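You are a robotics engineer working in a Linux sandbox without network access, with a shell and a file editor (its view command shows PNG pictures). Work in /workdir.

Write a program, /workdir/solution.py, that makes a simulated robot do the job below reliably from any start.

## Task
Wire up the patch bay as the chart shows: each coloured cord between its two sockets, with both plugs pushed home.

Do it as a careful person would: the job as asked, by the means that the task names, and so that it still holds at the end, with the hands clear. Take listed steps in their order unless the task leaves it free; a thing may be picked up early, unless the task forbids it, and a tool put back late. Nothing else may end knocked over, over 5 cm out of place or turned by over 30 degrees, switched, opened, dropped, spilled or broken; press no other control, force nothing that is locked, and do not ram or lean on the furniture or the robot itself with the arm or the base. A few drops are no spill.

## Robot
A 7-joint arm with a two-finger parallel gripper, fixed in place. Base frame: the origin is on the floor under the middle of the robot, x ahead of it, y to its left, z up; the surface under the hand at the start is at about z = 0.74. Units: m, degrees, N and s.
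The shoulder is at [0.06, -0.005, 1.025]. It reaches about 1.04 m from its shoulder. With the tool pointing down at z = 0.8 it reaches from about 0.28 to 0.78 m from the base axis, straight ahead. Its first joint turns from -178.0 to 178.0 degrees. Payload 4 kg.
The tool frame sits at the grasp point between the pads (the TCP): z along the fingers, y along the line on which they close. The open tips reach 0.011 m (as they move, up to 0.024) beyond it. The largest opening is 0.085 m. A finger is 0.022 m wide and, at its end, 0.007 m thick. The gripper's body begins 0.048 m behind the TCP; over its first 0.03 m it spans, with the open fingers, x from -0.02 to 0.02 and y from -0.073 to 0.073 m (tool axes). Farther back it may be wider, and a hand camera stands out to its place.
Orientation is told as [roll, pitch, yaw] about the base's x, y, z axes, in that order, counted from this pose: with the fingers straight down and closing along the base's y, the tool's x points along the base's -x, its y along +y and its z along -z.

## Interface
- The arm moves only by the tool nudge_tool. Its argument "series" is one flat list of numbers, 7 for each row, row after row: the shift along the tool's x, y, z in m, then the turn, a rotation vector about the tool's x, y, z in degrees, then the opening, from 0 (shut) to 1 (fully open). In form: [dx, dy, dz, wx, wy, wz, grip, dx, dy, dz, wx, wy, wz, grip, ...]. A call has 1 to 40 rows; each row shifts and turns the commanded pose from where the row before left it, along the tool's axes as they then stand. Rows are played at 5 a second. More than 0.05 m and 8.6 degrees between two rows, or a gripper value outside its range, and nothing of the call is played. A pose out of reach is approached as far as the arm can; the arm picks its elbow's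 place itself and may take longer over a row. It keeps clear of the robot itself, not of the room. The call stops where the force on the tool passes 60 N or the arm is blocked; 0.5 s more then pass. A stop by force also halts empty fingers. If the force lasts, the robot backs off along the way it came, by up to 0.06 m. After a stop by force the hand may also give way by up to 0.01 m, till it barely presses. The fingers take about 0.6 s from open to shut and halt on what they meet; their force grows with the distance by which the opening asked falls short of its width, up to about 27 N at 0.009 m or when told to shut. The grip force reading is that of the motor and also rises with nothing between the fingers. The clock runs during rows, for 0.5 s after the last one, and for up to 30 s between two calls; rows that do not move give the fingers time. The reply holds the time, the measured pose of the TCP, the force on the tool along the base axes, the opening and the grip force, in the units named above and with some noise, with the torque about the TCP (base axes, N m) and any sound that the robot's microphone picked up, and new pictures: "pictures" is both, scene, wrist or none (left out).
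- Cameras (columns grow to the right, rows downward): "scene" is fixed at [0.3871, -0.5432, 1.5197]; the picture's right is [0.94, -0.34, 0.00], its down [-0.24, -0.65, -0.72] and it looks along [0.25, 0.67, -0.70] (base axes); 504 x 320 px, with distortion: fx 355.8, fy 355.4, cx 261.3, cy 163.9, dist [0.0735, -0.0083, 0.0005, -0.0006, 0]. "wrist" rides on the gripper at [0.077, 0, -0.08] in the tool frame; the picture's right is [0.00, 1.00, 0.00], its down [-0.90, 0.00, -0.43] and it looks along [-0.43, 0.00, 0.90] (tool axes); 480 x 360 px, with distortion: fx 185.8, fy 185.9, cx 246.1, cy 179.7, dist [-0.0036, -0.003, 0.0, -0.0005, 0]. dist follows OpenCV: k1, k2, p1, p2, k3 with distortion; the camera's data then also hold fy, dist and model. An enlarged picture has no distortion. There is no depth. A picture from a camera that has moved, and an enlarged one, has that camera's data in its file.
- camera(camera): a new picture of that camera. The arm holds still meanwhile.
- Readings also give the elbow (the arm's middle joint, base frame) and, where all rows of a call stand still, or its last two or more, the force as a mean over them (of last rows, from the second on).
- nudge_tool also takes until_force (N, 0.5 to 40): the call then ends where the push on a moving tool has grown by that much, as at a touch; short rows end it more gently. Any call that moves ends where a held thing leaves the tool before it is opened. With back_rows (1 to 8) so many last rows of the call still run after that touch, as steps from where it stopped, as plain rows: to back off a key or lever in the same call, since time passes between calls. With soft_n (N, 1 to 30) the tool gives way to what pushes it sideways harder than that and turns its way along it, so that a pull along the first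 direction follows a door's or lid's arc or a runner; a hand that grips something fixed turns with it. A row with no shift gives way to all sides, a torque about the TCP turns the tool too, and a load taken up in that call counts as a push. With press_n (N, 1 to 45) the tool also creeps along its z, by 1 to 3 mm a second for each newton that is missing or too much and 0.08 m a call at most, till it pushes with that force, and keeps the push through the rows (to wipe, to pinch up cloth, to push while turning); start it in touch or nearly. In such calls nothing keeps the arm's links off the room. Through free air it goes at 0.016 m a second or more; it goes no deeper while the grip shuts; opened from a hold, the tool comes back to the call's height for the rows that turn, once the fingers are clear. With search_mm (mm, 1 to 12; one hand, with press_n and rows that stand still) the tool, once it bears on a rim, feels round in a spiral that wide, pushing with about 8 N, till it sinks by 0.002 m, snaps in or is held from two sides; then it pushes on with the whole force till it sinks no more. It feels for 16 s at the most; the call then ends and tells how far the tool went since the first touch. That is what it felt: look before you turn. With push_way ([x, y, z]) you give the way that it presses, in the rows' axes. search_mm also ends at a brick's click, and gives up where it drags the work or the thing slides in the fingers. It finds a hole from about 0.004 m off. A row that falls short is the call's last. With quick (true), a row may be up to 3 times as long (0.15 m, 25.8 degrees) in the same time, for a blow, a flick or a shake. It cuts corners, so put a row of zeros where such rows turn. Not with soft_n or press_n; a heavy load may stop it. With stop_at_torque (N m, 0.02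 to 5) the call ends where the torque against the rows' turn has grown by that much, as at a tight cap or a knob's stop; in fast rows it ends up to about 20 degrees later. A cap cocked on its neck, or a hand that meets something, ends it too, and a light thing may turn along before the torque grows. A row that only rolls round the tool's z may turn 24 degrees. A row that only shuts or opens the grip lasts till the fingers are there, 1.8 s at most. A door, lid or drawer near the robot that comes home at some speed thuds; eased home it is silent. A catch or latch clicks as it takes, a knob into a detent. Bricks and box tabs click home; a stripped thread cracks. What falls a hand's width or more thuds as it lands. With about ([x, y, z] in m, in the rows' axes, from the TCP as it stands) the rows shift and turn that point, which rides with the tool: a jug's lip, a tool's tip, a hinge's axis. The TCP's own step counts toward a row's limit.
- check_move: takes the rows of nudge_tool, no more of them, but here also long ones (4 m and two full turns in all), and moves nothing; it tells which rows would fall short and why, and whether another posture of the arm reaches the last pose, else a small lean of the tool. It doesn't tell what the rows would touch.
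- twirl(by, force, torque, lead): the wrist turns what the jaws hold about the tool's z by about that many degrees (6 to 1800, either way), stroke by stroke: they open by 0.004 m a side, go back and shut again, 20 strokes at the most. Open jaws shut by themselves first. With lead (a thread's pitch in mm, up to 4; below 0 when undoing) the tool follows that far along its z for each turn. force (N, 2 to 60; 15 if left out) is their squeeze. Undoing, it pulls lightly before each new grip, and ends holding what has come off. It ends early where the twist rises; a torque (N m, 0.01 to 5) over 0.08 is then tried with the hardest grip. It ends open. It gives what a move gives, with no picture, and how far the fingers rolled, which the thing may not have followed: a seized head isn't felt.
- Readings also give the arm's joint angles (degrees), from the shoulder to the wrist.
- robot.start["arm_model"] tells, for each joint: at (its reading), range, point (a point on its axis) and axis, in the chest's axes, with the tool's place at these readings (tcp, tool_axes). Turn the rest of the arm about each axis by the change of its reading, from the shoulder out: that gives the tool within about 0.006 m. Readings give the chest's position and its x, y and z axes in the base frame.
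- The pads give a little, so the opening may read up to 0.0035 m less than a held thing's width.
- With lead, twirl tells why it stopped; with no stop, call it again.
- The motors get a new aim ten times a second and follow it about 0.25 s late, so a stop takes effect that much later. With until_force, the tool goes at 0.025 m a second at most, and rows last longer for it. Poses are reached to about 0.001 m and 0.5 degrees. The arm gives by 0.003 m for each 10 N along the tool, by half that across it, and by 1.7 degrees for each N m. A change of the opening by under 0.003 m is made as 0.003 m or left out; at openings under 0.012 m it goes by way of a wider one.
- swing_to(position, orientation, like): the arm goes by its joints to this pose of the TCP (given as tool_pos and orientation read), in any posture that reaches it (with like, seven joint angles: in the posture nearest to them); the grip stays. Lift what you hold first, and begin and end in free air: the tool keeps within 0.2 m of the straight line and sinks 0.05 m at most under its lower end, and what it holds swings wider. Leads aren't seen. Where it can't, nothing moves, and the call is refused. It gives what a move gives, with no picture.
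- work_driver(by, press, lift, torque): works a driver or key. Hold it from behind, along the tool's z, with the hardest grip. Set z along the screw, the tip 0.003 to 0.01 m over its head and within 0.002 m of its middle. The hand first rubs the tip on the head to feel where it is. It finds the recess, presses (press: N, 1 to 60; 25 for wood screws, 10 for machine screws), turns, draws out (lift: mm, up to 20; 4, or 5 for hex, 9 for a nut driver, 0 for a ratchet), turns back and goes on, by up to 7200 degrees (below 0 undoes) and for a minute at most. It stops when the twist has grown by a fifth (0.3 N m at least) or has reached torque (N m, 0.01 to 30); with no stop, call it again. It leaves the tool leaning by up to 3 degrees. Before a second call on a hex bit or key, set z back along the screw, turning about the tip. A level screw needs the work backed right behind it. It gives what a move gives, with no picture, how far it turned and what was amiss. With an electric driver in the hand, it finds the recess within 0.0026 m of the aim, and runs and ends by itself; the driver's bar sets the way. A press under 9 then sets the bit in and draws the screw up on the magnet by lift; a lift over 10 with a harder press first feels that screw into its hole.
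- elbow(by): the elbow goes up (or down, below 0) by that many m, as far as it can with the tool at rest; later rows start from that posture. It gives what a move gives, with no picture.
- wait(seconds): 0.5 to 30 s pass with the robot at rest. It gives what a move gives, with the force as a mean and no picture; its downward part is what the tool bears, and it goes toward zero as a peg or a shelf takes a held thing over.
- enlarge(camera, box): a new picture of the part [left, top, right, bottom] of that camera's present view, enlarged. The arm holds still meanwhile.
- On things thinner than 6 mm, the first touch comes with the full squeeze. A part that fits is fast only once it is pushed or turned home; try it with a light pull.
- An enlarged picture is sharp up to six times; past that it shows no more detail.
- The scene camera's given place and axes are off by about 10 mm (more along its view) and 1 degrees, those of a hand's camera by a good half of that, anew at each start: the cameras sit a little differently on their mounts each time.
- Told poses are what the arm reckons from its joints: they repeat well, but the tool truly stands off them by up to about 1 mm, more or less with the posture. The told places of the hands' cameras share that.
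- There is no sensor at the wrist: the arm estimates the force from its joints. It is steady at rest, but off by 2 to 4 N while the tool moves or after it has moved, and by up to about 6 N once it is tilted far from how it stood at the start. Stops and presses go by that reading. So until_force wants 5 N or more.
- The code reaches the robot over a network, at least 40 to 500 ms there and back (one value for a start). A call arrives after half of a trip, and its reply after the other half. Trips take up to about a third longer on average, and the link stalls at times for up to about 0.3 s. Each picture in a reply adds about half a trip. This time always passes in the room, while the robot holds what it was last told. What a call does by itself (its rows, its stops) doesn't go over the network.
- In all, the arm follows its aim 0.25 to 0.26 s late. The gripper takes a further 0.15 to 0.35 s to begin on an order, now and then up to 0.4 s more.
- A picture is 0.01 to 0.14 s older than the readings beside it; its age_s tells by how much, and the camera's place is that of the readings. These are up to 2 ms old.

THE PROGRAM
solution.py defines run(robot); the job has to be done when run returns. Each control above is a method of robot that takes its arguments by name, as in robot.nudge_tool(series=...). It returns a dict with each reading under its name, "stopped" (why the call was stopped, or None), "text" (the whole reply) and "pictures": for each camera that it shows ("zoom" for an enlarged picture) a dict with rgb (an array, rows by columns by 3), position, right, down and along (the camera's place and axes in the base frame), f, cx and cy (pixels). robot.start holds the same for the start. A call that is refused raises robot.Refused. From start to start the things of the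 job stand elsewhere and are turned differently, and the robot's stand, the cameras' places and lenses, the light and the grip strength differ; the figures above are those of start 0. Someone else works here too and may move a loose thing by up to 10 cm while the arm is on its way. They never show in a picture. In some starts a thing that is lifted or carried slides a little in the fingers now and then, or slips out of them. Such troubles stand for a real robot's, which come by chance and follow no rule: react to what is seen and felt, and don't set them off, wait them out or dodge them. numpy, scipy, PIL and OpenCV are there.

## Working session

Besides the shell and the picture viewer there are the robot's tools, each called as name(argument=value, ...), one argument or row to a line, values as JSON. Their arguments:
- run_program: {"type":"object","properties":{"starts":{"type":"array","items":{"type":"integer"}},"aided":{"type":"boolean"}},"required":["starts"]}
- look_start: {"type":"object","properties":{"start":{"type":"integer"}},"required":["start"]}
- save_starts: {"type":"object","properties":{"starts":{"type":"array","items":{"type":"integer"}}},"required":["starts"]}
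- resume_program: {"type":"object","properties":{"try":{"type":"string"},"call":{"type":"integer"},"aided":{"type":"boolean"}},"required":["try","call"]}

Start 0 reads:
clock: 0.0
tool_pos: [0.3816, 0.1781, 1.0132]
orientation: [0.0, 0.0, 0.0]
wrist_force: [0.0, 0.0, 0.0]
moment: [0.0, 0.0, 0.0]
gripper_width: 0.0853
finger_force: 0.1
joint angles: [0.5, 13.2, -34.8, 100.4, 8.0, 68.9, 142.5]
elbow: [0.1529, -0.006, 1.435]
chest position: [0.0001, 0.0, 1.0248]
chest axes: [[1.0, -0.0002, 0.0], [0.0002, 1.0, 0.0], [0.0, 0.0, 1.0]]
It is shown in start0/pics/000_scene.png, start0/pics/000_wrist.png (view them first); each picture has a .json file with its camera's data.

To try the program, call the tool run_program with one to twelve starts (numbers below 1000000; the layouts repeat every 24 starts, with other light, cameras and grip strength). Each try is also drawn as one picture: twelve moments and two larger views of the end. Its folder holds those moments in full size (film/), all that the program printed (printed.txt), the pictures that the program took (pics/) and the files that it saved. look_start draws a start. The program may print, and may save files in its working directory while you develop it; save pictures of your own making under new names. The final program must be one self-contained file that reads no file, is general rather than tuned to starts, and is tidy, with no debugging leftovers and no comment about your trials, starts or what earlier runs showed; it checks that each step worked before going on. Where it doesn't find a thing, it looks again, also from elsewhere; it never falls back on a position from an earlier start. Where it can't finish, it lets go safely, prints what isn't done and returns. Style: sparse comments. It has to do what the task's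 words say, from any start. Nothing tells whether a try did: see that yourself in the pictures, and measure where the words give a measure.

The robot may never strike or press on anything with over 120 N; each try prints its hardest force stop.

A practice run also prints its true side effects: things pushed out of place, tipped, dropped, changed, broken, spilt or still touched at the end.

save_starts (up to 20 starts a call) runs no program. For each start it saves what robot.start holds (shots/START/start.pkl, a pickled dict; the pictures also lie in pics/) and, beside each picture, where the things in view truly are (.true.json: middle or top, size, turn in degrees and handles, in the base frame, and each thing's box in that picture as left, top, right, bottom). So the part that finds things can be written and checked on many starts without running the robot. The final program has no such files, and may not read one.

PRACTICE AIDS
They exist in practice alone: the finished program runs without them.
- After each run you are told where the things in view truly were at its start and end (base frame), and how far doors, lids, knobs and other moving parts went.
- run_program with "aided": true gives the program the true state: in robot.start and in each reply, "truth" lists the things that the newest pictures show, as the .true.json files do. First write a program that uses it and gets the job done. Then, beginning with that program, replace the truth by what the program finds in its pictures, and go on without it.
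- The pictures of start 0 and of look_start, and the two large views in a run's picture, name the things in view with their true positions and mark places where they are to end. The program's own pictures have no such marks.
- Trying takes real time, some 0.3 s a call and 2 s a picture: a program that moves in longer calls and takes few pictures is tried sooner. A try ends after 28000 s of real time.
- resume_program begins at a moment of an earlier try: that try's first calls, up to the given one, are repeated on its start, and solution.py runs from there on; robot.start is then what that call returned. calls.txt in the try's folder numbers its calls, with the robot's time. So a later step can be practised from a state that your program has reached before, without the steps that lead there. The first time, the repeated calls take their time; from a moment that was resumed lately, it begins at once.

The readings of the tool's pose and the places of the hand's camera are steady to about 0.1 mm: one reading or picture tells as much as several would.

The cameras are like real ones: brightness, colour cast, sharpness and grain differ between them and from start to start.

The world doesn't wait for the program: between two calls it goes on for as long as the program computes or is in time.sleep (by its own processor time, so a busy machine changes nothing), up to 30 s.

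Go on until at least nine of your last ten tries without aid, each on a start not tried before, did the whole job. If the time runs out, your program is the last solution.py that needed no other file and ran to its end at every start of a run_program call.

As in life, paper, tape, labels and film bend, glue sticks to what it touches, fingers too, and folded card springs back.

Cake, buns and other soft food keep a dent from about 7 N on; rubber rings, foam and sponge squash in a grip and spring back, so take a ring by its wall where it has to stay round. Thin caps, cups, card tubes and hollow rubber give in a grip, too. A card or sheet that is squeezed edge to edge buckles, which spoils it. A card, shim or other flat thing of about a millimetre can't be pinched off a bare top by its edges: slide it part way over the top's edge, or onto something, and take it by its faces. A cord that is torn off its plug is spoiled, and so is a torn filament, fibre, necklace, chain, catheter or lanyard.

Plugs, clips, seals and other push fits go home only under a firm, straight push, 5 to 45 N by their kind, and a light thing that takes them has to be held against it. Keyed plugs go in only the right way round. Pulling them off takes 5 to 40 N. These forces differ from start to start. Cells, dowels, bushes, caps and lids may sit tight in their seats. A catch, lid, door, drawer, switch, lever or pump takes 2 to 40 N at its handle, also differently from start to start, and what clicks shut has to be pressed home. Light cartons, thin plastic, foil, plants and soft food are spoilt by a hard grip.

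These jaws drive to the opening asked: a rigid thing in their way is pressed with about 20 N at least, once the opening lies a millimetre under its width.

```bash
cd /workdir; ls -laR . | head -50; cat start0/pics/*.json; nproc; free -g; python3 -c "import cv2, numpy, scipy; print(cv2.__version__, numpy.__version__, scipy.__version__)"
```

```text
.:
total 16
drwxr-xr-x  4 agent agent 4096 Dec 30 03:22 .
drwxr-xr-x 22 root  root  4096 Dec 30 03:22 ..
drwxr-xr-x  2 agent agent 4096 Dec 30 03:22 pics
drwxr-xr-x  3 agent agent 4096 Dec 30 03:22 start0

./pics:
total 8
drwxr-xr-x 2 agent agent 4096 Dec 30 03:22 .
drwxr-xr-x 4 agent agent 4096 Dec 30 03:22 ..

./start0:
total 12
drwxr-xr-x 3 agent agent 4096 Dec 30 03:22 .
drwxr-xr-x 4 agent agent 4096 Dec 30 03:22 ..
drwxr-xr-x 2 agent agent 4096 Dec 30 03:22 pics

./start0/pics:
total 536
drwxr-xr-x 2 agent agent   4096 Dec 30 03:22 .
drwxr-xr-x 3 agent agent   4096 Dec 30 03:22 ..
-rw-r--r-- 1 agent agent    278 Jan  1  1970 000_scene.json
-rw-r--r-- 1 agent agent 284713 Jan  1  1970 000_scene.png
-rw-r--r-- 1 agent agent    272 Jan  1  1970 000_wrist.json
-rw-r--r-- 1 agent agent 242769 Jan  1  1970 000_wrist.png
{"position": [0.3871, -0.5432, 1.5197], "right": [0.9389, -0.3443, 0.0], "down": [-0.2394, -0.6528, -0.7188], "along": [0.2475, 0.6748, -0.6953], "f": 355.8, "cx": 261.3, "cy": 163.9, "fy": 355.4, "dist": [0.0735, -0.0083, 0.0005, -0.0006, 0], "model": "radial", "age_s": 0.094}{"position": [0.3058, 0.1784, 1.0924], "right": [0.0013, 1.0, -0.0004], "down": [0.9031, -0.0011, 0.4294], "along": [0.4294, -0.001, -0.9031], "f": 185.8, "cx": 246.1, "cy": 179.7, "fy": 185.9, "dist": [-0.0036, -0.003, 0.0, -0.0005, 0], "model": "radial", "age_s": 0.034}2
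               total        used        free      shared  buff/cache   available
Mem:               3           0           3           0           0           3
Swap:              0           0           0
4.12.0 2.3.5 1.16.1
```

View /workdir/start0/pics/000_scene.png

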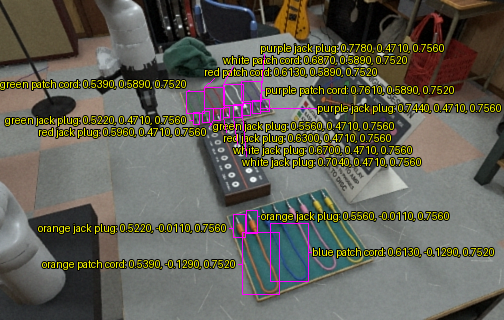

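View /workdir/start0/pics/000_wrist.png

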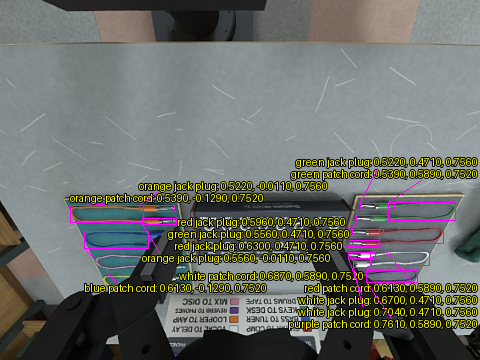

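save_starts(
  starts=[0,1,2,3,4,5,6,7,8,9,10,11],
)

```text
shots/0: start.pkl, pics/000_scene.true.json, pics/000_wrist.true.json
shots/1: start.pkl, pics/000_scene.true.json, pics/000_wrist.true.json
shots/2: start.pkl, pics/000_scene.true.json, pics/000_wrist.true.json
shots/3: start.pkl, pics/000_scene.true.json, pics/000_wrist.true.json
shots/4: start.pkl, pics/000_scene.true.json, pics/000_wrist.true.json
shots/5: start.pkl, pics/000_scene.true.json, pics/000_wrist.true.json
shots/6: start.pkl, pics/000_scene.true.json, pics/000_wrist.true.json
shots/7: start.pkl, pics/000_scene.true.json, pics/000_wrist.true.json
shots/8: start.pkl, pics/000_scene.true.json, pics/000_wrist.true.json
shots/9: start.pkl, pics/000_scene.true.json, pics/000_wrist.true.json
shots/10: start.pkl, pics/000_scene.true.json, pics/000_wrist.true.json
shots/11: start.pkl, pics/000_scene.true.json, pics/000_wrist.true.json
```

```bash
cd /workdir; ls -R shots/0; cat shots/0/pics/000_scene.true.json; echo; cat shots/0/pics/000_wrist.true.json; python3 -c "
import pickle
s=pickle.load(open('shots/0/start.pkl','rb'))
for k,v in s.items():
    if k=='pictures':
        for c,p in v.items():
            print(c,{a:(b.shape if hasattr(b,'shape') else b) for a,b in p.items()})
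    else: print(k,':',v)
"
```

```text
shots/0:
pics
start.pkl

shots/0/pics:
000_scene.json
000_scene.png
000_scene.true.json
000_wrist.json
000_wrist.png
000_wrist.true.json
{"time_s": 0.0, "things": [{"name": "orange patch cord", "centre": [0.539, -0.129, 0.752], "corners": [[0.55, -0.203, 0.751], [0.556, -0.047, 0.756], [0.522, -0.047, 0.756], [0.523, -0.2, 0.751]], "top_z": 0.756, "box": [242, 232, 279, 294]}, {"name": "orange jack plug", "centre": [0.522, -0.011, 0.756], "size": [0.014, 0.014, 0.072], "yaw": -179.0, "tilt": 90, "foot_top_z": [0.749, 0.763], "box": [233, 214, 245, 237]}, {"name": "orange jack plug", "centre": [0.556, -0.011, 0.756], "size": [0.014, 0.014, 0.072], "yaw": -180.0, "tilt": 90, "foot_top_z": [0.749, 0.763], "box": [246, 210, 257, 233]}, {"name": "green patch cord", "centre": [0.539, 0.589, 0.752], "corners": [[0.556, 0.507, 0.756], [0.552, 0.657, 0.751], [0.527, 0.657, 0.751], [0.522, 0.507, 0.756]], "top_z": 0.756, "box": [186, 91, 204, 113]}, {"name": "green jack plug", "centre": [0.522, 0.471, 0.756], "size": [0.014, 0.014, 0.072], "yaw": 0.0, "tilt": 90, "foot_top_z": [0.749, 0.763], "box": [193, 112, 199, 124]}, {"name": "green jack plug", "centre": [0.556, 0.471, 0.756], "size": [0.014, 0.014, 0.072], "yaw": -1.0, "tilt": 90, "foot_top_z": [0.749, 0.763], "box": [202, 111, 209, 122]}, {"name": "red patch cord", "centre": [0.613, 0.589, 0.752], "corners": [[0.63, 0.507, 0.756], [0.623, 0.662, 0.751], [0.598, 0.659, 0.751], [0.596, 0.507, 0.756]], "top_z": 0.756, "box": [204, 87, 224, 108]}, {"name": "red jack plug", "centre": [0.596, 0.471, 0.756], "size": [0.014, 0.014, 0.072], "yaw": -1.0, "tilt": 90, "foot_top_z": [0.749, 0.763], "box": [213, 108, 220, 120]}, {"name": "red jack plug", "centre": [0.63, 0.471, 0.756], "size": [0.014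, 0.014, 0.072], "yaw": -180.0, "tilt": 90, "foot_top_z": [0.749, 0.763], "box": [223, 107, 229, 117]}, {"name": "white patch cord", "centre": [0.687, 0.589, 0.752], "corners": [[0.704, 0.507, 0.756], [0.7, 0.657, 0.751], [0.675, 0.657, 0.751], [0.67, 0.507, 0.756]], "top_z": 0.756, "box": [223, 84, 243, 105]}, {"name": "white jack plug", "centre": [0.67, 0.471, 0.756], "size": [0.014, 0.014, 0.072], "yaw": 0.0, "tilt": 90, "foot_top_z": [0.749, 0.763], "box": [233, 104, 241, 117]}, {"name": "white jack plug", "centre": [0.704, 0.471, 0.756], "size": [0.014, 0.014, 0.072], "yaw": -1.0, "tilt": 90, "foot_top_z": [0.749, 0.763], "box": [242, 103, 250, 115]}, {"name": "purple patch cord", "centre": [0.761, 0.589, 0.752], "corners": [[0.778, 0.507, 0.756], [0.774, 0.657, 0.751], [0.75, 0.656, 0.751], [0.744, 0.507, 0.756]], "top_z": 0.756, "box": [241, 81, 261, 101]}, {"name": "purple jack plug", "centre": [0.744, 0.471, 0.756], "size": [0.014, 0.014, 0.072], "yaw": -1.0, "tilt": 90, "foot_top_z": [0.749, 0.763], "box": [252, 100, 260, 113]}, {"name": "purple jack plug", "centre": [0.778, 0.471, 0.756], "size": [0.014, 0.014, 0.072], "yaw": -180.0, "tilt": 90, "foot_top_z": [0.749, 0.763], "box": [260, 99, 269, 111]}, {"name": "blue patch cord", "centre": [0.613, -0.129, 0.752], "corners": [[0.627, -0.199, 0.751], [0.63, -0.047, 0.756], [0.596, -0.047, 0.756], [0.604, -0.199, 0.751]], "top_z": 0.756, "box": [270, 223, 308, 281]}]}
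{"time_s": 0.0, "things": [{"name": "orange patch cord", "centre": [0.539, -0.129, 0.752], "corners": [[0.55, -0.203, 0.751], [0.556, -0.047, 0.756], [0.522, -0.047, 0.756], [0.523, -0.2, 0.751]], "top_z": 0.756, "box": [70, 205, 143, 222]}, {"name": "orange jack plug", "centre": [0.522, -0.011, 0.756], "size": [0.014, 0.014, 0.072], "yaw": -179.0, "tilt": 90, "foot_top_z": [0.749, 0.763], "box": [139, 205, 174, 211]}, {"name": "orange jack plug", "centre": [0.556, -0.011, 0.756], "size": [0.014, 0.014, 0.072], "yaw": -180.0, "tilt": 90, "foot_top_z": [0.749, 0.763], "box": [142, 218, 176, 224]}, {"name": "green patch cord", "centre": [0.539, 0.589, 0.752], "corners": [[0.556, 0.507, 0.756], [0.552, 0.657, 0.751], [0.527, 0.657, 0.751], [0.522, 0.507, 0.756]], "top_z": 0.756, "box": [388, 202, 455, 220]}, {"name": "green jack plug", "centre": [0.522, 0.471, 0.756], "size": [0.014, 0.014, 0.072], "yaw": 0.0, "tilt": 90, "foot_top_z": [0.749, 0.763], "box": [360, 203, 394, 209]}, {"name": "green jack plug", "centre": [0.556, 0.471, 0.756], "size": [0.014, 0.014, 0.072], "yaw": -1.0, "tilt": 90, "foot_top_z": [0.749, 0.763], "box": [356, 215, 389, 221]}, {"name": "red patch cord", "centre": [0.613, 0.589, 0.752], "corners": [[0.63, 0.507, 0.756], [0.623, 0.662, 0.751], [0.598, 0.659, 0.751], [0.596, 0.507, 0.756]], "top_z": 0.756, "box": [379, 227, 443, 243]}, {"name": "red jack plug", "centre": [0.596, 0.471, 0.756], "size": [0.014, 0.014, 0.072], "yaw": -1.0, "tilt": 90, "foot_top_z": [0.749, 0.763], "box": [352, 229, 383, 235]}, {"name": "red jack plug", "centre": [0.63, 0.471, 0.756], "size": [0.014, 0.014, 0.072], "yaw": -180.0, "tilt": 90, "foot_top_z": [0.749, 0.763], "box": [349, 240, 379, 246]}, {"name": "white patch cord", "centre": [0.687, 0.589, 0.752], "corners":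 [[0.704, 0.507, 0.756], [0.7, 0.657, 0.751], [0.675, 0.657, 0.751], [0.67, 0.507, 0.756]], "top_z": 0.756, "box": [370, 251, 429, 265]}, {"name": "white jack plug", "centre": [0.67, 0.471, 0.756], "size": [0.014, 0.014, 0.072], "yaw": 0.0, "tilt": 90, "foot_top_z": [0.749, 0.763], "box": [348, 252, 375, 258]}, {"name": "white jack plug", "centre": [0.704, 0.471, 0.756], "size": [0.014, 0.014, 0.072], "yaw": -1.0, "tilt": 90, "foot_top_z": [0.749, 0.763], "box": [353, 261, 371, 267]}, {"name": "purple patch cord", "centre": [0.761, 0.589, 0.752], "corners": [[0.778, 0.507, 0.756], [0.774, 0.657, 0.751], [0.75, 0.656, 0.751], [0.744, 0.507, 0.756]], "top_z": 0.756, "box": [366, 270, 417, 282]}, {"name": "purple jack plug", "centre": [0.744, 0.471, 0.756], "size": [0.014, 0.014, 0.072], "yaw": -1.0, "tilt": 90, "foot_top_z": [0.749, 0.763]}, {"name": "purple jack plug", "centre": [0.778, 0.471, 0.756], "size": [0.014, 0.014, 0.072], "yaw": -180.0, "tilt": 90, "foot_top_z": [0.749, 0.763]}, {"name": "blue patch cord", "centre": [0.613, -0.129, 0.752], "corners": [[0.627, -0.199, 0.751], [0.63, -0.047, 0.756], [0.596, -0.047, 0.756], [0.604, -0.199, 0.751]], "top_z": 0.756, "box": [84, 231, 148, 248]}]}stopped : None
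text : clock: 0.0
tool_pos: [0.3816, 0.1781, 1.0132]
orientation: [0.0, 0.0, 0.0]
wrist_force: [0.0, 0.0, 0.0]
moment: [0.0, 0.0, 0.0]
gripper_width: 0.0853
finger_force: 0.1
joint angles: [0.5, 13.2, -34.8, 100.4, 8.0, 68.9, 142.5]
elbow: [0.1529, -0.006, 1.435]
chest position: [0.0001, 0.0, 1.0248]
chest axes: [[1.0, -0.0002, 0.0], [0.0002, 1.0, 0.0], [0.0, 0.0, 1.0]]
clock : 0.0
tool_pos : [0.3816, 0.1781, 1.0132]
orientation : [0.0, 0.0, 0.0]
wrist_force : [0.0, 0.0, 0.0]
moment : [0.0, 0.0, 0.0]
gripper_width : 0.0853
finger_force : 0.1
joint angles : [0.5, 13.2, -34.8, 100.4, 8.0, 68.9, 142.5]
elbow : [0.1529, -0.006, 1.435]
chest position : [0.0001, 0.0, 1.0248]
chest axes : [[1.0, -0.0002, 0.0], [0.0002, 1.0, 0.0], [0.0, 0.0, 1.0]]
scene {'position': (3,), 'right': (3,), 'down': (3,), 'along': (3,), 'f': 355.8, 'cx': 261.3, 'cy': 163.9, 'fy': 355.4, 'dist': (5,), 'model': 'radial', 'age_s': 0.094, 'rgb': (320, 504, 3)}
wrist {'position': (3,), 'right': (3,), 'down': (3,), 'along': (3,), 'f': 185.8, 'cx': 246.1, 'cy': 179.7, 'fy': 185.9, 'dist': (5,), 'model': 'radial', 'age_s': 0.034, 'rgb': (360, 480, 3)}
arm_model : {'at': [0.5, 13.24, -34.78, 100.42, 8.05, 68.86, 142.49], 'range': [[-175.0, 175.0], [-126.0, 126.0], [-175.0, 175.0], [2.0, 145.0], [-175.0, 175.0], [-117.0, 117.0], [-175.0, 175.0]], 'point': [[0.06, 0.0, -0.1284], [0.06, -0.0054, 0.0], [0.1083, -0.0113, 0.2048], [0.1529, -0.0057, 0.4104], [0.3035, 0.1178, 0.336], [0.3818, 0.178, 0.2977], [0.3816, 0.1781, 0.1303]], 'axis': [[0.0, 0.0, 1.0], [-0.0088, 1.0, 0.0], [-0.229, -0.002, -0.9734], [-0.5624, 0.8165, 0.1306], [-0.74, -0.5675, 0.3611], [-0.6086, 0.7935, 0.0001], [0.0004, 0.0002, 1.0]], 'slides': [False, False, False, False, False, False, False], 'tcp': [0.3815, 0.1781, -0.0118], 'tool_axes': [[-1.0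, 0.0004, 0.0004], [0.0004, 1.0, -0.0002], [-0.0004, -0.0002, -1.0]]}
```

save_starts(
  starts=[12,13,14,15,16,17,18,19,20,21,22,23],
)

```text
shots/12: start.pkl, pics/000_scene.true.json, pics/000_wrist.true.json
shots/13: start.pkl, pics/000_scene.true.json, pics/000_wrist.true.json
shots/14: start.pkl, pics/000_scene.true.json, pics/000_wrist.true.json
shots/15: start.pkl, pics/000_scene.true.json, pics/000_wrist.true.json
shots/16: start.pkl, pics/000_scene.true.json, pics/000_wrist.true.json
shots/17: start.pkl, pics/000_scene.true.json, pics/000_wrist.true.json
shots/18: start.pkl, pics/000_scene.true.json, pics/000_wrist.true.json
shots/19: start.pkl, pics/000_scene.true.json, pics/000_wrist.true.json
shots/20: start.pkl, pics/000_scene.true.json, pics/000_wrist.true.json
shots/21: start.pkl, pics/000_scene.true.json, pics/000_wrist.true.json
shots/22: start.pkl, pics/000_scene.true.json, pics/000_wrist.true.json
shots/23: start.pkl, pics/000_scene.true.json, pics/000_wrist.true.json
```

```bash
cd /workdir; mkdir -p v; python3 -c "
import pickle,numpy as np,cv2
for g in range(2):
    ims=[]
    for i in range(g*12,g*12+12):
        s=pickle.load(open(f'shots/{i}/start.pkl','rb'))
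        im=s['pictures']['scene']['rgb'][:,:,::-1].copy()
        im=cv2.resize(im,(504,320))
        cv2.putText(im,str(i),(5,20),0,0.7,(0,255,255),2)
        ims.append(im)
    cv2.imwrite(f'v/scenes{g}.png',np.vstack([np.hstack(ims[r*3:r*3+3]) for r in range(4)]))
    ims=[]
    for i in range(g*12,g*12+12):
        s=pickle.load(open(f'shots/{i}/start.pkl','rb'))
        im=s['pictures']['wrist']['rgb'][:,:,::-1].copy()
        im=cv2.resize(im,(480,360))
        cv2.putText(im,str(i),(5,20),0,0.7,(0,255,255),2)
        ims.append(im)
    cv2.imwrite(f'v/wrists{g}.png',np.vstack([np.hstack(ims[r*4:r*4+4]) for r in range(3)]))
for i in range(24):
    s=pickle.load(open(f'shots/{i}/start.pkl','rb'))
    p=s['pictures']
    print(i,s['tool_pos'],s['orientation'],p['scene']['position'],p['scene']['f'],p['scene']['rgb'].shape,p['wrist']['f'],p['wrist']['rgb'].shape,s['chest position'])
"
```

```text
0 [0.3816, 0.1781, 1.0132] [0.0, 0.0, 0.0] [ 0.3871 -0.5432  1.5197] 355.8 (320, 504, 3) 185.8 (360, 480, 3) [0.0001, 0.0, 1.0248]
1 [0.4588, 0.0341, 1.0494] [0.1, 0.0, 0.0] [0.3171 0.6512 1.686 ] 291.6 (320, 504, 3) 185.8 (360, 480, 3) [0.0001, -0.0, 1.0248]
2 [0.3641, 0.3626, 1.0361] [0.1, 0.0, 0.0] [ 0.1771 -0.5977  1.4576] 416.4 (320, 504, 3) 185.8 (360, 480, 3) [-0.0001, -0.0, 1.0248]
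3 [0.4309, -0.0649, 1.0875] [0.2, -0.1, -0.2] [0.1864 0.6287 1.4632] 333.4 (320, 504, 3) 185.8 (360, 480, 3) [-0.0, 0.0001, 1.0247]
4 [0.2789, -0.3659, 1.0132] [0.0, 0.0, 0.2] [0.3506 0.7219 1.4379] 324.5 (320, 504, 3) 185.8 (360, 480, 3) [0.0001, 0.0001, 1.0249]
5 [0.4641, 0.2833, 1.0272] [0.0, 0.0, 0.0] [-0.0335 -0.7801  1.7404] 430.5 (320, 504, 3) 185.8 (360, 480, 3) [-0.0001, -0.0001, 1.0246]
6 [0.3953, -0.2343, 1.1036] [0.0, 0.1, 0.1] [0.2425 0.5662 1.6605] 302.3 (320, 504, 3) 185.8 (360, 480, 3) [-0.0001, 0.0, 1.0248]
7 [0.3937, 0.2494, 0.9999] [0.0, 0.0, 0.0] [ 0.1915 -0.5929  1.4834] 404.3 (320, 504, 3) 185.8 (360, 480, 3) [-0.0001, 0.0, 1.0246]
8 [0.4414, 0.1287, 1.0308] [0.0, 0.0, 0.0] [0.3925 0.6957 1.585 ] 288.6 (320, 504, 3) 185.8 (360, 480, 3) [-0.0003, 0.0001, 1.0247]
9 [0.3518, -0.2996, 1.0009] [0.0, 0.0, 0.0] [0.2353 0.8274 1.3981] 330.6 (320, 504, 3) 185.8 (360, 480, 3) [-0.0001, -0.0001, 1.0247]
10 [0.43, -0.1521, 1.0547] [0.0, 0.0, 0.0] [0.1229 1.1389 1.6485] 430.5 (320, 504, 3) 185.8 (360, 480, 3) [0.0, -0.0002, 1.0249]
11 [0.5039, -0.2067, 1.0525] [-0.1, -0.1, 0.0] [0.0296 1.0565 2.1648] 430.5 (320, 504, 3) 185.8 (360, 480, 3) [0.0001, -0.0, 1.0248]
12 [0.358, -0.2882, 1.0333] [0.1, 0.0, -0.2] [0.0562 0.6912 1.4154] 367.5 (320, 504, 3) 185.8 (360, 480, 3) [0.0001, -0.0001, 1.0248]
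13 [0.5096, -0.1867, 1.0494] [0.0, 0.0, -0.1] [0.2422 0.687  1.4488] 329.3 (320, 504, 3) 185.8 (360, 480, 3) [0.0001, -0.0002, 1.0248]
14 [0.4525, 0.0841, 1.1041] [0.0, -0.1, 0.0] [ 0.1103 -0.464   1.4722] 430.5 (320, 504, 3) 185.8 (360, 480, 3) [-0.0, 0.0, 1.0248]
15 [0.4605, 0.2057, 1.0592] [0.1, 0.0, -0.1] [ 0.4331 -0.4346  1.654 ] 305.7 (320, 504, 3) 185.8 (360, 480, 3) [-0.0001, 0.0002, 1.0248]
16 [0.3719, 0.3384, 1.0463] [0.1, 0.0, 0.0] [ 0.0567 -0.5506  1.4353] 404.4 (320, 504, 3) 185.8 (360, 480, 3) [-0.0001, -0.0001, 1.0249]
17 [0.301, 0.3474, 1.088] [0.1, 0.0, -0.1] [ 0.0047 -0.6922  1.776 ] 430.5 (320, 504, 3) 185.8 (360, 480, 3) [-0.0, 0.0, 1.0248]
18 [0.4201, 0.1876, 1.0426] [0.0, 0.0, 0.0] [0.3934 1.1195 1.5675] 430.5 (320, 504, 3) 185.8 (360, 480, 3) [-0.0002, 0.0001, 1.0248]
19 [0.4922, 0.0925, 1.0499] [0.0, 0.0, 0.0] [0.4885 0.657  1.6732] 274.3 (320, 504, 3) 185.8 (360, 480, 3) [0.0001, -0.0, 1.0248]
20 [0.4879, -0.2068, 1.0611] [0.0, -0.1, 0.0] [0.2012 0.4795 1.6987] 300.5 (320, 504, 3) 185.8 (360, 480, 3) [-0.0001, 0.0, 1.0248]
21 [0.4303, 0.1592, 1.0419] [0.0, 0.0, 0.0] [ 0.2268 -0.6092  1.4828] 402.4 (320, 504, 3) 185.8 (360, 480, 3) [0.0, 0.0001, 1.025]
22 [0.4589, -0.0062, 1.0293] [-0.1, 0.0, 0.0] [0.2446 0.7359 1.5553] 309.7 (320, 504, 3) 185.8 (360, 480, 3) [-0.0001, -0.0, 1.0251]
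23 [0.4414, 0.1299, 1.0376] [0.1, 0.0, -0.1] [ 0.0616 -0.7944  1.846 ] 430.5 (320, 504, 3) 185.8 (360, 480, 3) [-0.0001, -0.0001, 1.0249]
```

View /workdir/v/scenes0.png

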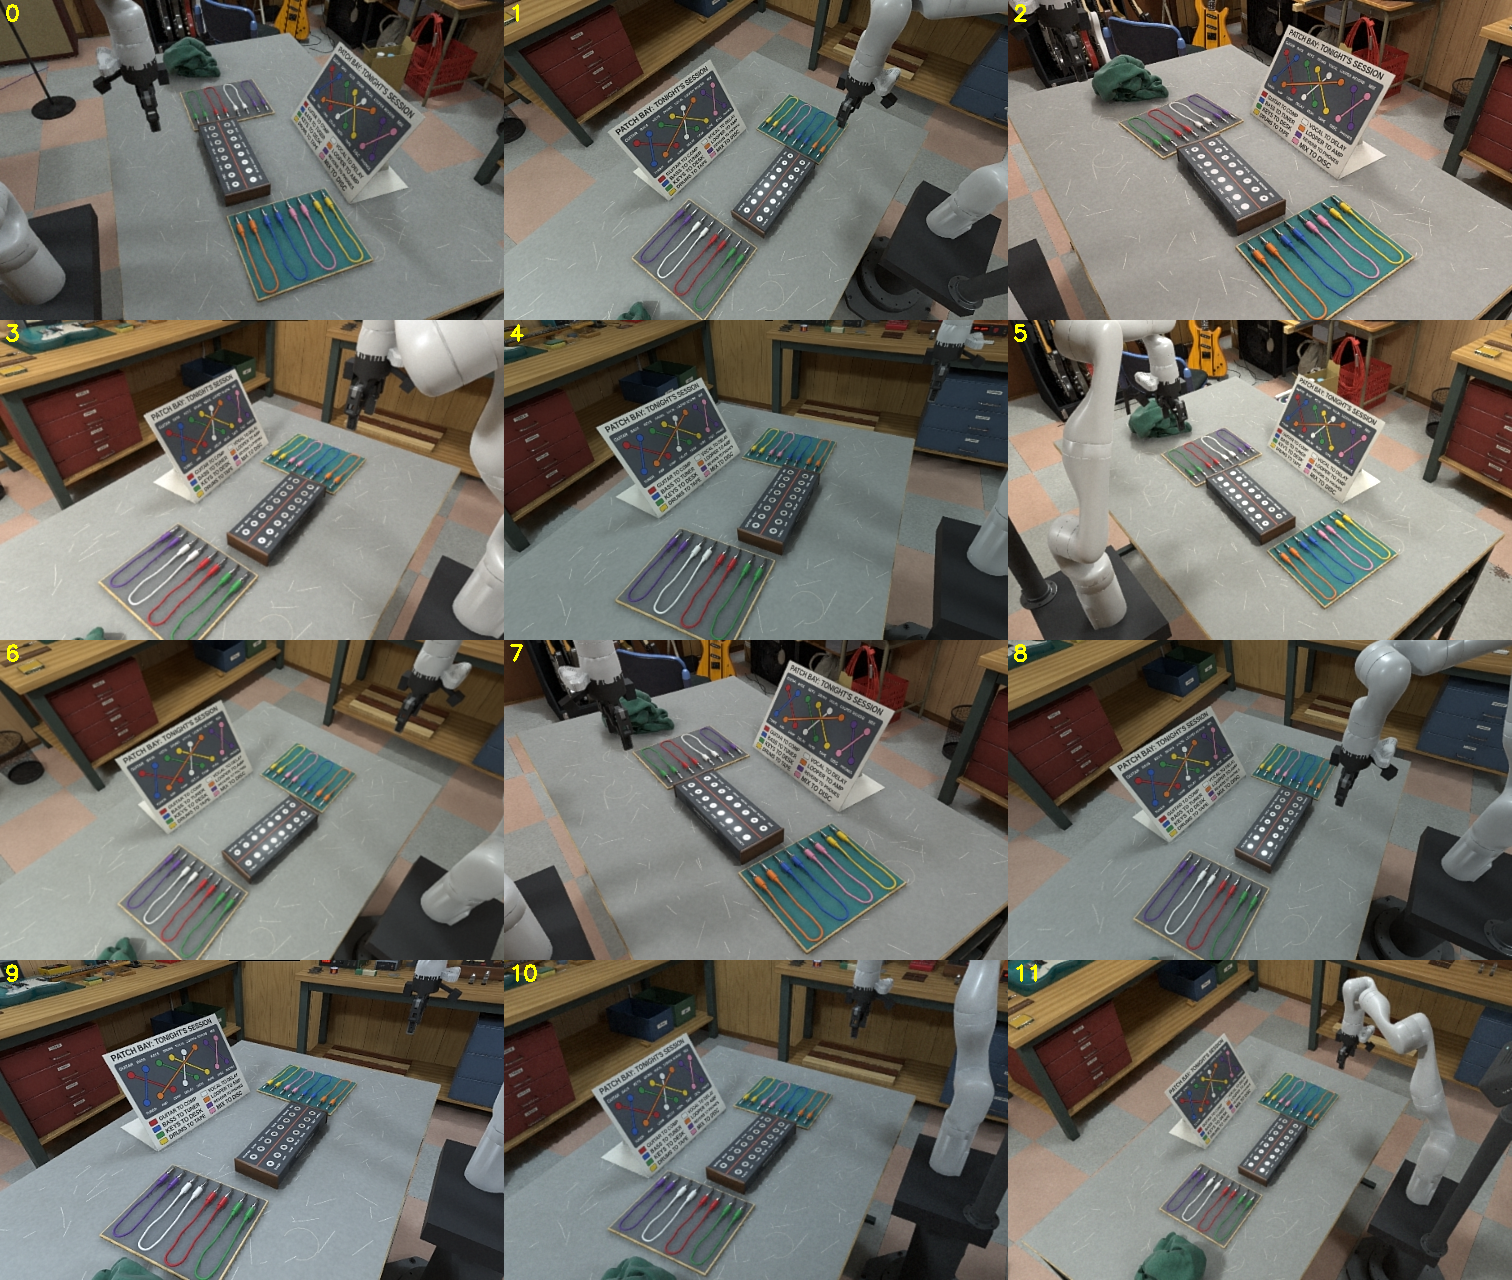

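View /workdir/v/scenes1.png

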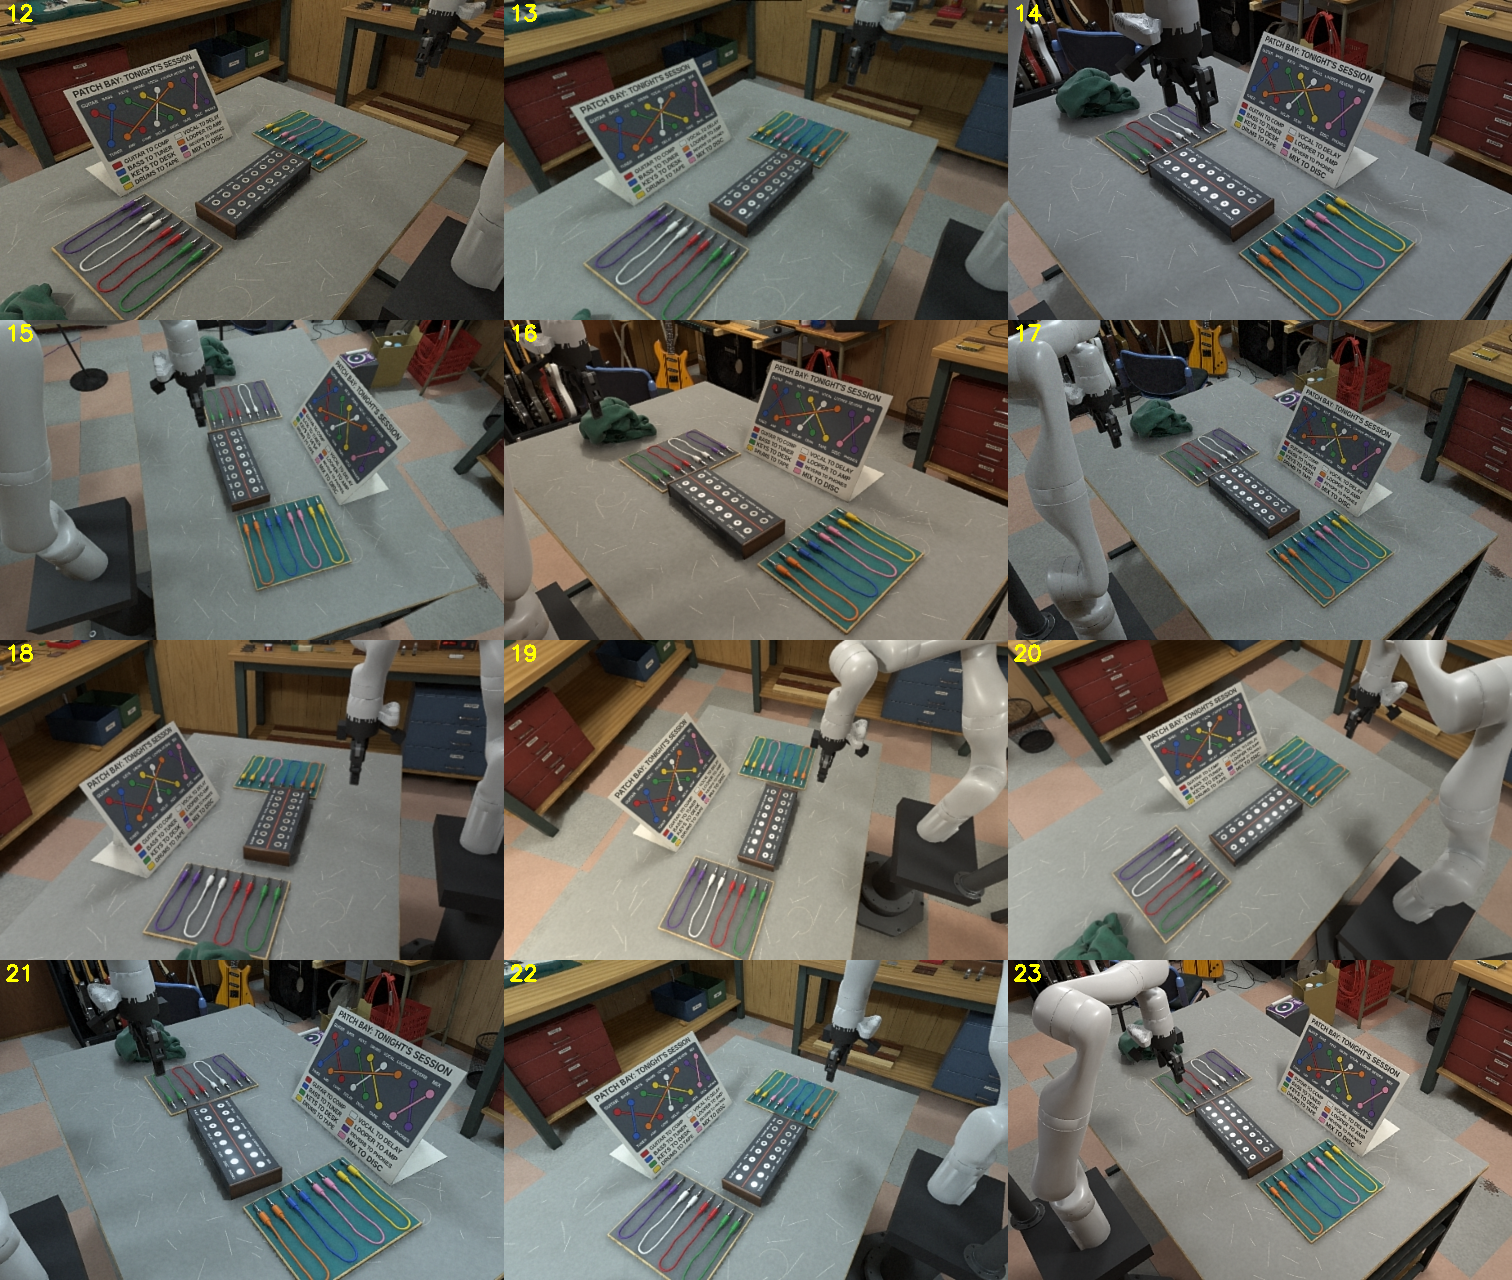

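```bash
cd /workdir; python3 -c "
import json
for i in range(24):
    t=json.load(open(f'shots/{i}/pics/000_scene.true.json'))['things']
    print(i, len(t), [(x['name'].split()[0][:3],x['centre'][:2],x.get('yaw')) for x in t if 'plug' in x['name']][::3], t[1]['centre'][2], set(x['name'] for x in t if 'plug' not in x['name'] and 'cord' not in x['name']))
"
cat > solution.py <<'EOF'
import numpy as np, pickle
from scipy.spatial.transform import Rotation as Rot
R0=np.diag([-1.,1,-1])
def R_of(o): return Rot.from_euler('xyz',o,degrees=True).as_matrix()@R0
def run(robot):
    st={'r':robot.start}
    def go(p,R,grip=1,pics='both'):
        r=st['r']; p0=np.array(r['tool_pos']); Ra=R_of(r['orientation'])
        rv=Rot.from_matrix(Ra.T@R).as_rotvec()
        n=int(max(1,np.ceil(np.linalg.norm(p-p0)/0.04),np.ceil(np.degrees(np.linalg.norm(rv))/7)))
        rows=[];Rc=Ra
        for i in range(n):
            rows+=list(Rc.T@(p-p0)/n)+list(np.degrees(rv/n))+[grip]
            Rc=Rc@Rot.from_rotvec(rv/n).as_matrix()
        r=robot.nudge_tool(series=[float(x) for x in rows],pictures=pics)
        st['r']=r
        print(r['text'])
        return r
    out=[]
    out.append(robot.enlarge(camera='scene',box=[280,40,440,210]))
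    print(out[-1]['text'])
    out.append(robot.enlarge(camera='scene',box=[190,110,290,210]))
    out.append(go(np.array([0.6,0.23,0.95]),R_of([0,0,0])))
    out.append(robot.enlarge(camera='wrist',box=[120,40,360,220]))
    print(out[-1]['text'])
    out.append(go(np.array([0.6,0.23,0.88]),R_of([0,0,0])))
    out.append(robot.enlarge(camera='wrist',box=[120,40,360,220]))
    out.append(go(np.array([0.6,0.0,0.88]),R_of([0,0,0])))
    out.append(go(np.array([0.56,0.0,0.82]),R_of([0,0,0])))
    out.append(robot.enlarge(camera='wrist',box=[160,100,340,235]))
    out.append(go(np.array([0.56,0.23,1.0]),R_of([0,-30,0])))
    out.append(go(np.array([0.62,0.23,1.0]),R_of([0,-60,0])))
    out.append(robot.enlarge(camera='wrist',box=[120,40,360,220]))
    pickle.dump(out,open('out.pkl','wb'))
EOF
```

```text
0 16 [('ora', [0.522, -0.011], -179.0), ('gre', [0.556, 0.471], -1.0), ('whi', [0.67, 0.471], 0.0), ('pur', [0.778, 0.471], -180.0)] 0.756 set()
1 16 [('ora', [0.522, -0.011], -179.0), ('gre', [0.556, 0.471], -1.0), ('whi', [0.67, 0.471], 0.0), ('pur', [0.778, 0.471], -180.0)] 0.756 set()
2 16 [('ora', [0.522, -0.111], -179.0), ('gre', [0.56, 0.373], 6.0), ('whi', [0.673, 0.388], 7.0), ('pur', [0.78, 0.401], -173.0)] 0.756 set()
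3 16 [('ora', [0.522, -0.211], -179.0), ('gre', [0.556, 0.271], -1.0), ('whi', [0.67, 0.271], 0.0), ('pur', [0.778, 0.271], -180.0)] 0.756 set()
4 16 [('ora', [0.572, -0.211], -179.0), ('gre', [0.606, 0.271], -1.0), ('whi', [0.72, 0.271], 0.0), ('pur', [0.828, 0.271], -180.0)] 0.756 set()
5 16 [('ora', [0.523, -0.158], 179.0), ('gre', [0.556, 0.321], -1.0), ('whi', [0.67, 0.321], 0.0), ('pur', [0.778, 0.321], -180.0)] 0.756 set()
6 16 [('ora', [0.522, -0.111], -179.0), ('gre', [0.559, 0.382], 4.0), ('whi', [0.672, 0.391], 4.0), ('pur', [0.78, 0.399], -175.0)] 0.756 set()
7 16 [('ora', [0.522, -0.111], -179.0), ('gre', [0.56, 0.373], 1.0), ('whi', [0.674, 0.376], 2.0), ('pur', [0.781, 0.38], -178.0)] 0.756 set()
8 16 [('ora', [0.572, -0.111], -179.0), ('gre', [0.608, 0.387], -1.0), ('whi', [0.722, 0.387], 0.0), ('pur', [0.83, 0.387], -180.0)] 0.756 set()
9 16 [('ora', [0.523, -0.117], 178.0), ('gre', [0.557, 0.399], 3.0), ('whi', [0.67, 0.407], 4.0), ('pur', [0.778, 0.414], -176.0)] 0.756 set()
10 16 [('ora', [0.524, -0.01], -179.0), ('gre', [0.556, 0.471], -1.0), ('whi', [0.67, 0.471], 0.0), ('pur', [0.778, 0.471], -180.0)] 0.756 set()
11 16 [('ora', [0.572, -0.111], -179.0), ('gre', [0.605, 0.376], 0.0), ('whi', [0.719, 0.379], 1.0), ('pur', [0.827, 0.381], -179.0)] 0.756 set()
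12 16 [('ora', [0.521, -0.107], 177.0), ('gre', [0.558, 0.377], 1.0), ('whi', [0.672, 0.381], 2.0), ('pur', [0.78, 0.385], -178.0)] 0.756 set()
13 16 [('ora', [0.572, -0.161], -179.0), ('gre', [0.606, 0.321], -1.0), ('whi', [0.72, 0.321], 0.0), ('pur', [0.828, 0.321], -180.0)] 0.756 set()
14 16 [('ora', [0.522, -0.011], -179.0), ('gre', [0.554, 0.471], 1.0), ('whi', [0.668, 0.474], 1.0), ('pur', [0.776, 0.477], -178.0)] 0.756 set()
15 16 [('ora', [0.522, -0.011], -179.0), ('gre', [0.556, 0.471], -1.0), ('whi', [0.67, 0.471], 0.0), ('pur', [0.778, 0.471], -180.0)] 0.756 set()
16 16 [('ora', [0.522, -0.111], -179.0), ('gre', [0.556, 0.371], -1.0), ('whi', [0.67, 0.371], 0.0), ('pur', [0.778, 0.371], -180.0)] 0.756 set()
17 16 [('ora', [0.572, -0.061], -179.0), ('gre', [0.605, 0.423], 3.0), ('whi', [0.719, 0.43], 3.0), ('pur', [0.827, 0.436], -176.0)] 0.756 set()
18 16 [('ora', [0.572, -0.161], -179.0), ('gre', [0.605, 0.342], -1.0), ('whi', [0.719, 0.342], 0.0), ('pur', [0.827, 0.343], -180.0)] 0.756 set()
19 16 [('ora', [0.571, -0.08], -177.0), ('gre', [0.606, 0.421], -1.0), ('whi', [0.72, 0.421], 0.0), ('pur', [0.828, 0.421], -180.0)] 0.756 set()
20 16 [('ora', [0.522, -0.111], -179.0), ('gre', [0.559, 0.383], -1.0), ('whi', [0.673, 0.383], 0.0), ('pur', [0.781, 0.382], 180.0)] 0.756 set()
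21 16 [('ora', [0.522, -0.111], -179.0), ('gre', [0.556, 0.389], -3.0), ('whi', [0.67, 0.385], -2.0), ('pur', [0.778, 0.381], 178.0)] 0.756 set()
22 16 [('ora', [0.52, -0.062], -179.0), ('gre', [0.556, 0.421], -1.0), ('whi', [0.67, 0.421], 0.0), ('pur', [0.778, 0.421], -180.0)] 0.756 set()
23 16 [('ora', [0.527, -0.213], 180.0), ('gre', [0.554, 0.268], 0.0), ('whi', [0.668, 0.271], 1.0), ('pur', [0.776, 0.273], -179.0)] 0.756 set()
```

run_program(
  starts=[0],
)

```text
start 0: the program ran to its end; ended at 14 s after 12 calls; force stops 0; side effects: none; picture: runs/003_start0/film.png
truly, at the start (base frame, m): orange patch cord middle [0.539, -0.129, 0.752]; orange jack plug middle [0.522, -0.011, 0.756], turned -179.0 degrees; orange jack plug middle [0.556, -0.011, 0.756], turned -180.0 degrees; green patch cord middle [0.539, 0.589, 0.752]; green jack plug middle [0.522, 0.471, 0.756], turned 0.0 degrees; green jack plug middle [0.556, 0.471, 0.756], turned -1.0 degrees; red patch cord middle [0.613, 0.589, 0.752]; red jack plug middle [0.596, 0.471, 0.756], turned -1.0 degrees; red jack plug middle [0.63, 0.471, 0.756], turned -180.0 degrees; white patch cord middle [0.687, 0.589, 0.752]; white jack plug middle [0.67, 0.471, 0.756], turned 0.0 degrees; white jack plug middle [0.704, 0.471, 0.756], turned -1.0 degrees; purple patch cord middle [0.761, 0.589, 0.752]; purple jack plug middle [0.744, 0.471, 0.756], turned -1.0 degrees; purple jack plug middle [0.778, 0.471, 0.756], turned -180.0 degrees; blue patch cord middle [0.613, -0.129, 0.752]
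truly, at the end (base frame, m): orange patch cord middle [0.539, -0.129, 0.752]; orange jack plug middle [0.522, -0.011, 0.756], turned -179.0 degrees; orange jack plug middle [0.556, -0.011, 0.756], turned -180.0 degrees; green jack plug middle [0.522, 0.471, 0.756], turned 0.0 degrees; green jack plug middle [0.556, 0.471, 0.756], turned -1.0 degrees; red patch cord middle [0.613, 0.589, 0.752]; red jack plug middle [0.596, 0.471, 0.756], turned -1.0 degrees; red jack plug middle [0.63, 0.471, 0.756], turned -180.0 degrees; white patch cord middle [0.687, 0.589, 0.752]; white jack plug middle [0.67, 0.471, 0.756], turned 0.0 degrees; white jack plug middle [0.704, 0.471, 0.756], turned -1.0 degrees; purple patch cord middle [0.761, 0.589, 0.752]; purple jack plug middle [0.744, 0.471, 0.756], turned -1.0 degrees; purple jack plug middle [0.778, 0.471, 0.756], turned -180.0 degrees; blue patch cord middle [0.613, -0.129, 0.752]; blue jack plug middle [0.596, -0.011, 0.756], turned -1.0 degrees
ment: [-0.16, -0.12, 0.15]
gripper_width: 0.0853
finger_force: 0.1
joint angles: [10.2, 45.6, -28.6, 60.8, 20.4, 78.4, 144.5]
elbow: [0.355, 0.047, 1.321]
joints allow a turn about the tool's z of: [360.0, -40.0]
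chest position: [0.0001, 0.0, 1.0248]
chest axes: [[1.0, 0.0, 0.0], [0.0, 1.0, 0.0], [0.0, 0.0, 1.0]]
1.98 times; it has an f, cx and cy of its own
clock: 4.0
tool_pos: [0.6003, 0.2295, 0.8802]
orientation: [0.0, -0.2, 0.0]
wrist_force: [-1.3, 0.0, -0.6]
moment: [-0.08, -0.15, 0.13]
gripper_width: 0.0853
finger_force: 0.0
joint angles: [9.6, 48.7, -27.8, 68.3, 22.2, 67.9, 142.5]
elbow: [0.371, 0.046, 1.3051]
joints allow a turn about the tool's z of: [360.0, -50.0]
chest position: [0.0001, 0.0, 1.0248]
chest axes: [[1.0, 0.0, 0.0], [0.0, 1.0, 0.0], [0.0, 0.0, 1.0]]
clock: 6.6
tool_pos: [0.5995, -0.0002, 0.8812]
orientation: [0.1, -0.2, 0.0]
wrist_force: [-0.2, 1.9, -1.1]
moment: [-0.42, -0.01, -0.01]
gripper_width: 0.0853
finger_force: 0.1
joint angles: [-16.2, 43.0, -28.9, 80.2, 21.8, 62.1, 163.7]
elbow: [0.3319, -0.086, 1.3342]
joints allow a turn about the tool's z of: [360.0, -40.0]
chest position: [0.0001, 0.0, 1.0248]
chest axes: [[1.0, -0.0001, 0.0], [0.0001, 1.0, 0.0], [0.0, 0.0, 1.0]]
clock: 8.0
tool_pos: [0.5592, -0.0001, 0.8195]
orientation: [0.0, -0.1, 0.1]
wrist_force: [-1.3, -1.1, 0.8]
moment: [0.12, -0.23, 0.13]
gripper_width: 0.0853
finger_force: 0.0
joint angles: [-16.8, 43.8, -27.3, 92.7, 24.7, 49.5, 159.8]
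elbow: [0.335, -0.089, 1.3308]
joints allow a turn about the tool's z of: [360.0, -40.0]
chest position: [0.0001, 0.0, 1.0248]
chest axes: [[1.0, 0.0, 0.0], [0.0, 1.0, 0.0], [0.0, 0.0, 1.0]]
clock: 10.9
tool_pos: [0.561, 0.2307, 1.0002]
orientation: [0.0, -30.0, -0.2]
wrist_force: [0.4, -3.0, 0.4]
moment: [0.34, 0.12, 0.37]
gripper_width: 0.0853
finger_force: 0.0
joint angles: [18.2, 21.3, -21.0, 98.7, 38.4, 42.4, 119.0]
elbow: [0.2049, 0.042, 1.4179]
joints allow a turn about the tool's z of: [360.0, -70.0]
chest position: [0.0001, 0.0, 1.0248]
chest axes: [[1.0, 0.0, 0.0], [0.0, 1.0, 0.0], [0.0, 0.0, 1.0]]
clock: 13.3
tool_pos: [0.6205, 0.23, 0.9996]
orientation: [0.1, -59.8, 0.3]
wrist_force: [-2.4, -2.7, 1.6]
moment: [0.27, -0.01, 0.6]
gripper_width: 0.0853
finger_force: 0.0
joint angles: [36.5, 25.4, -1.7, 117.1, 114.2, 35.9, 40.3]
elbow: [0.2079, 0.1031, 1.4051]
joints allow a turn about the tool's z of: [230.0, -210.0]
chest position: [0.0001, 0.0, 1.0248]
chest axes: [[1.0, 0.0, 0.0], [0.0, 1.0, 0.0], [0.0, 0.0, 1.0]]
```

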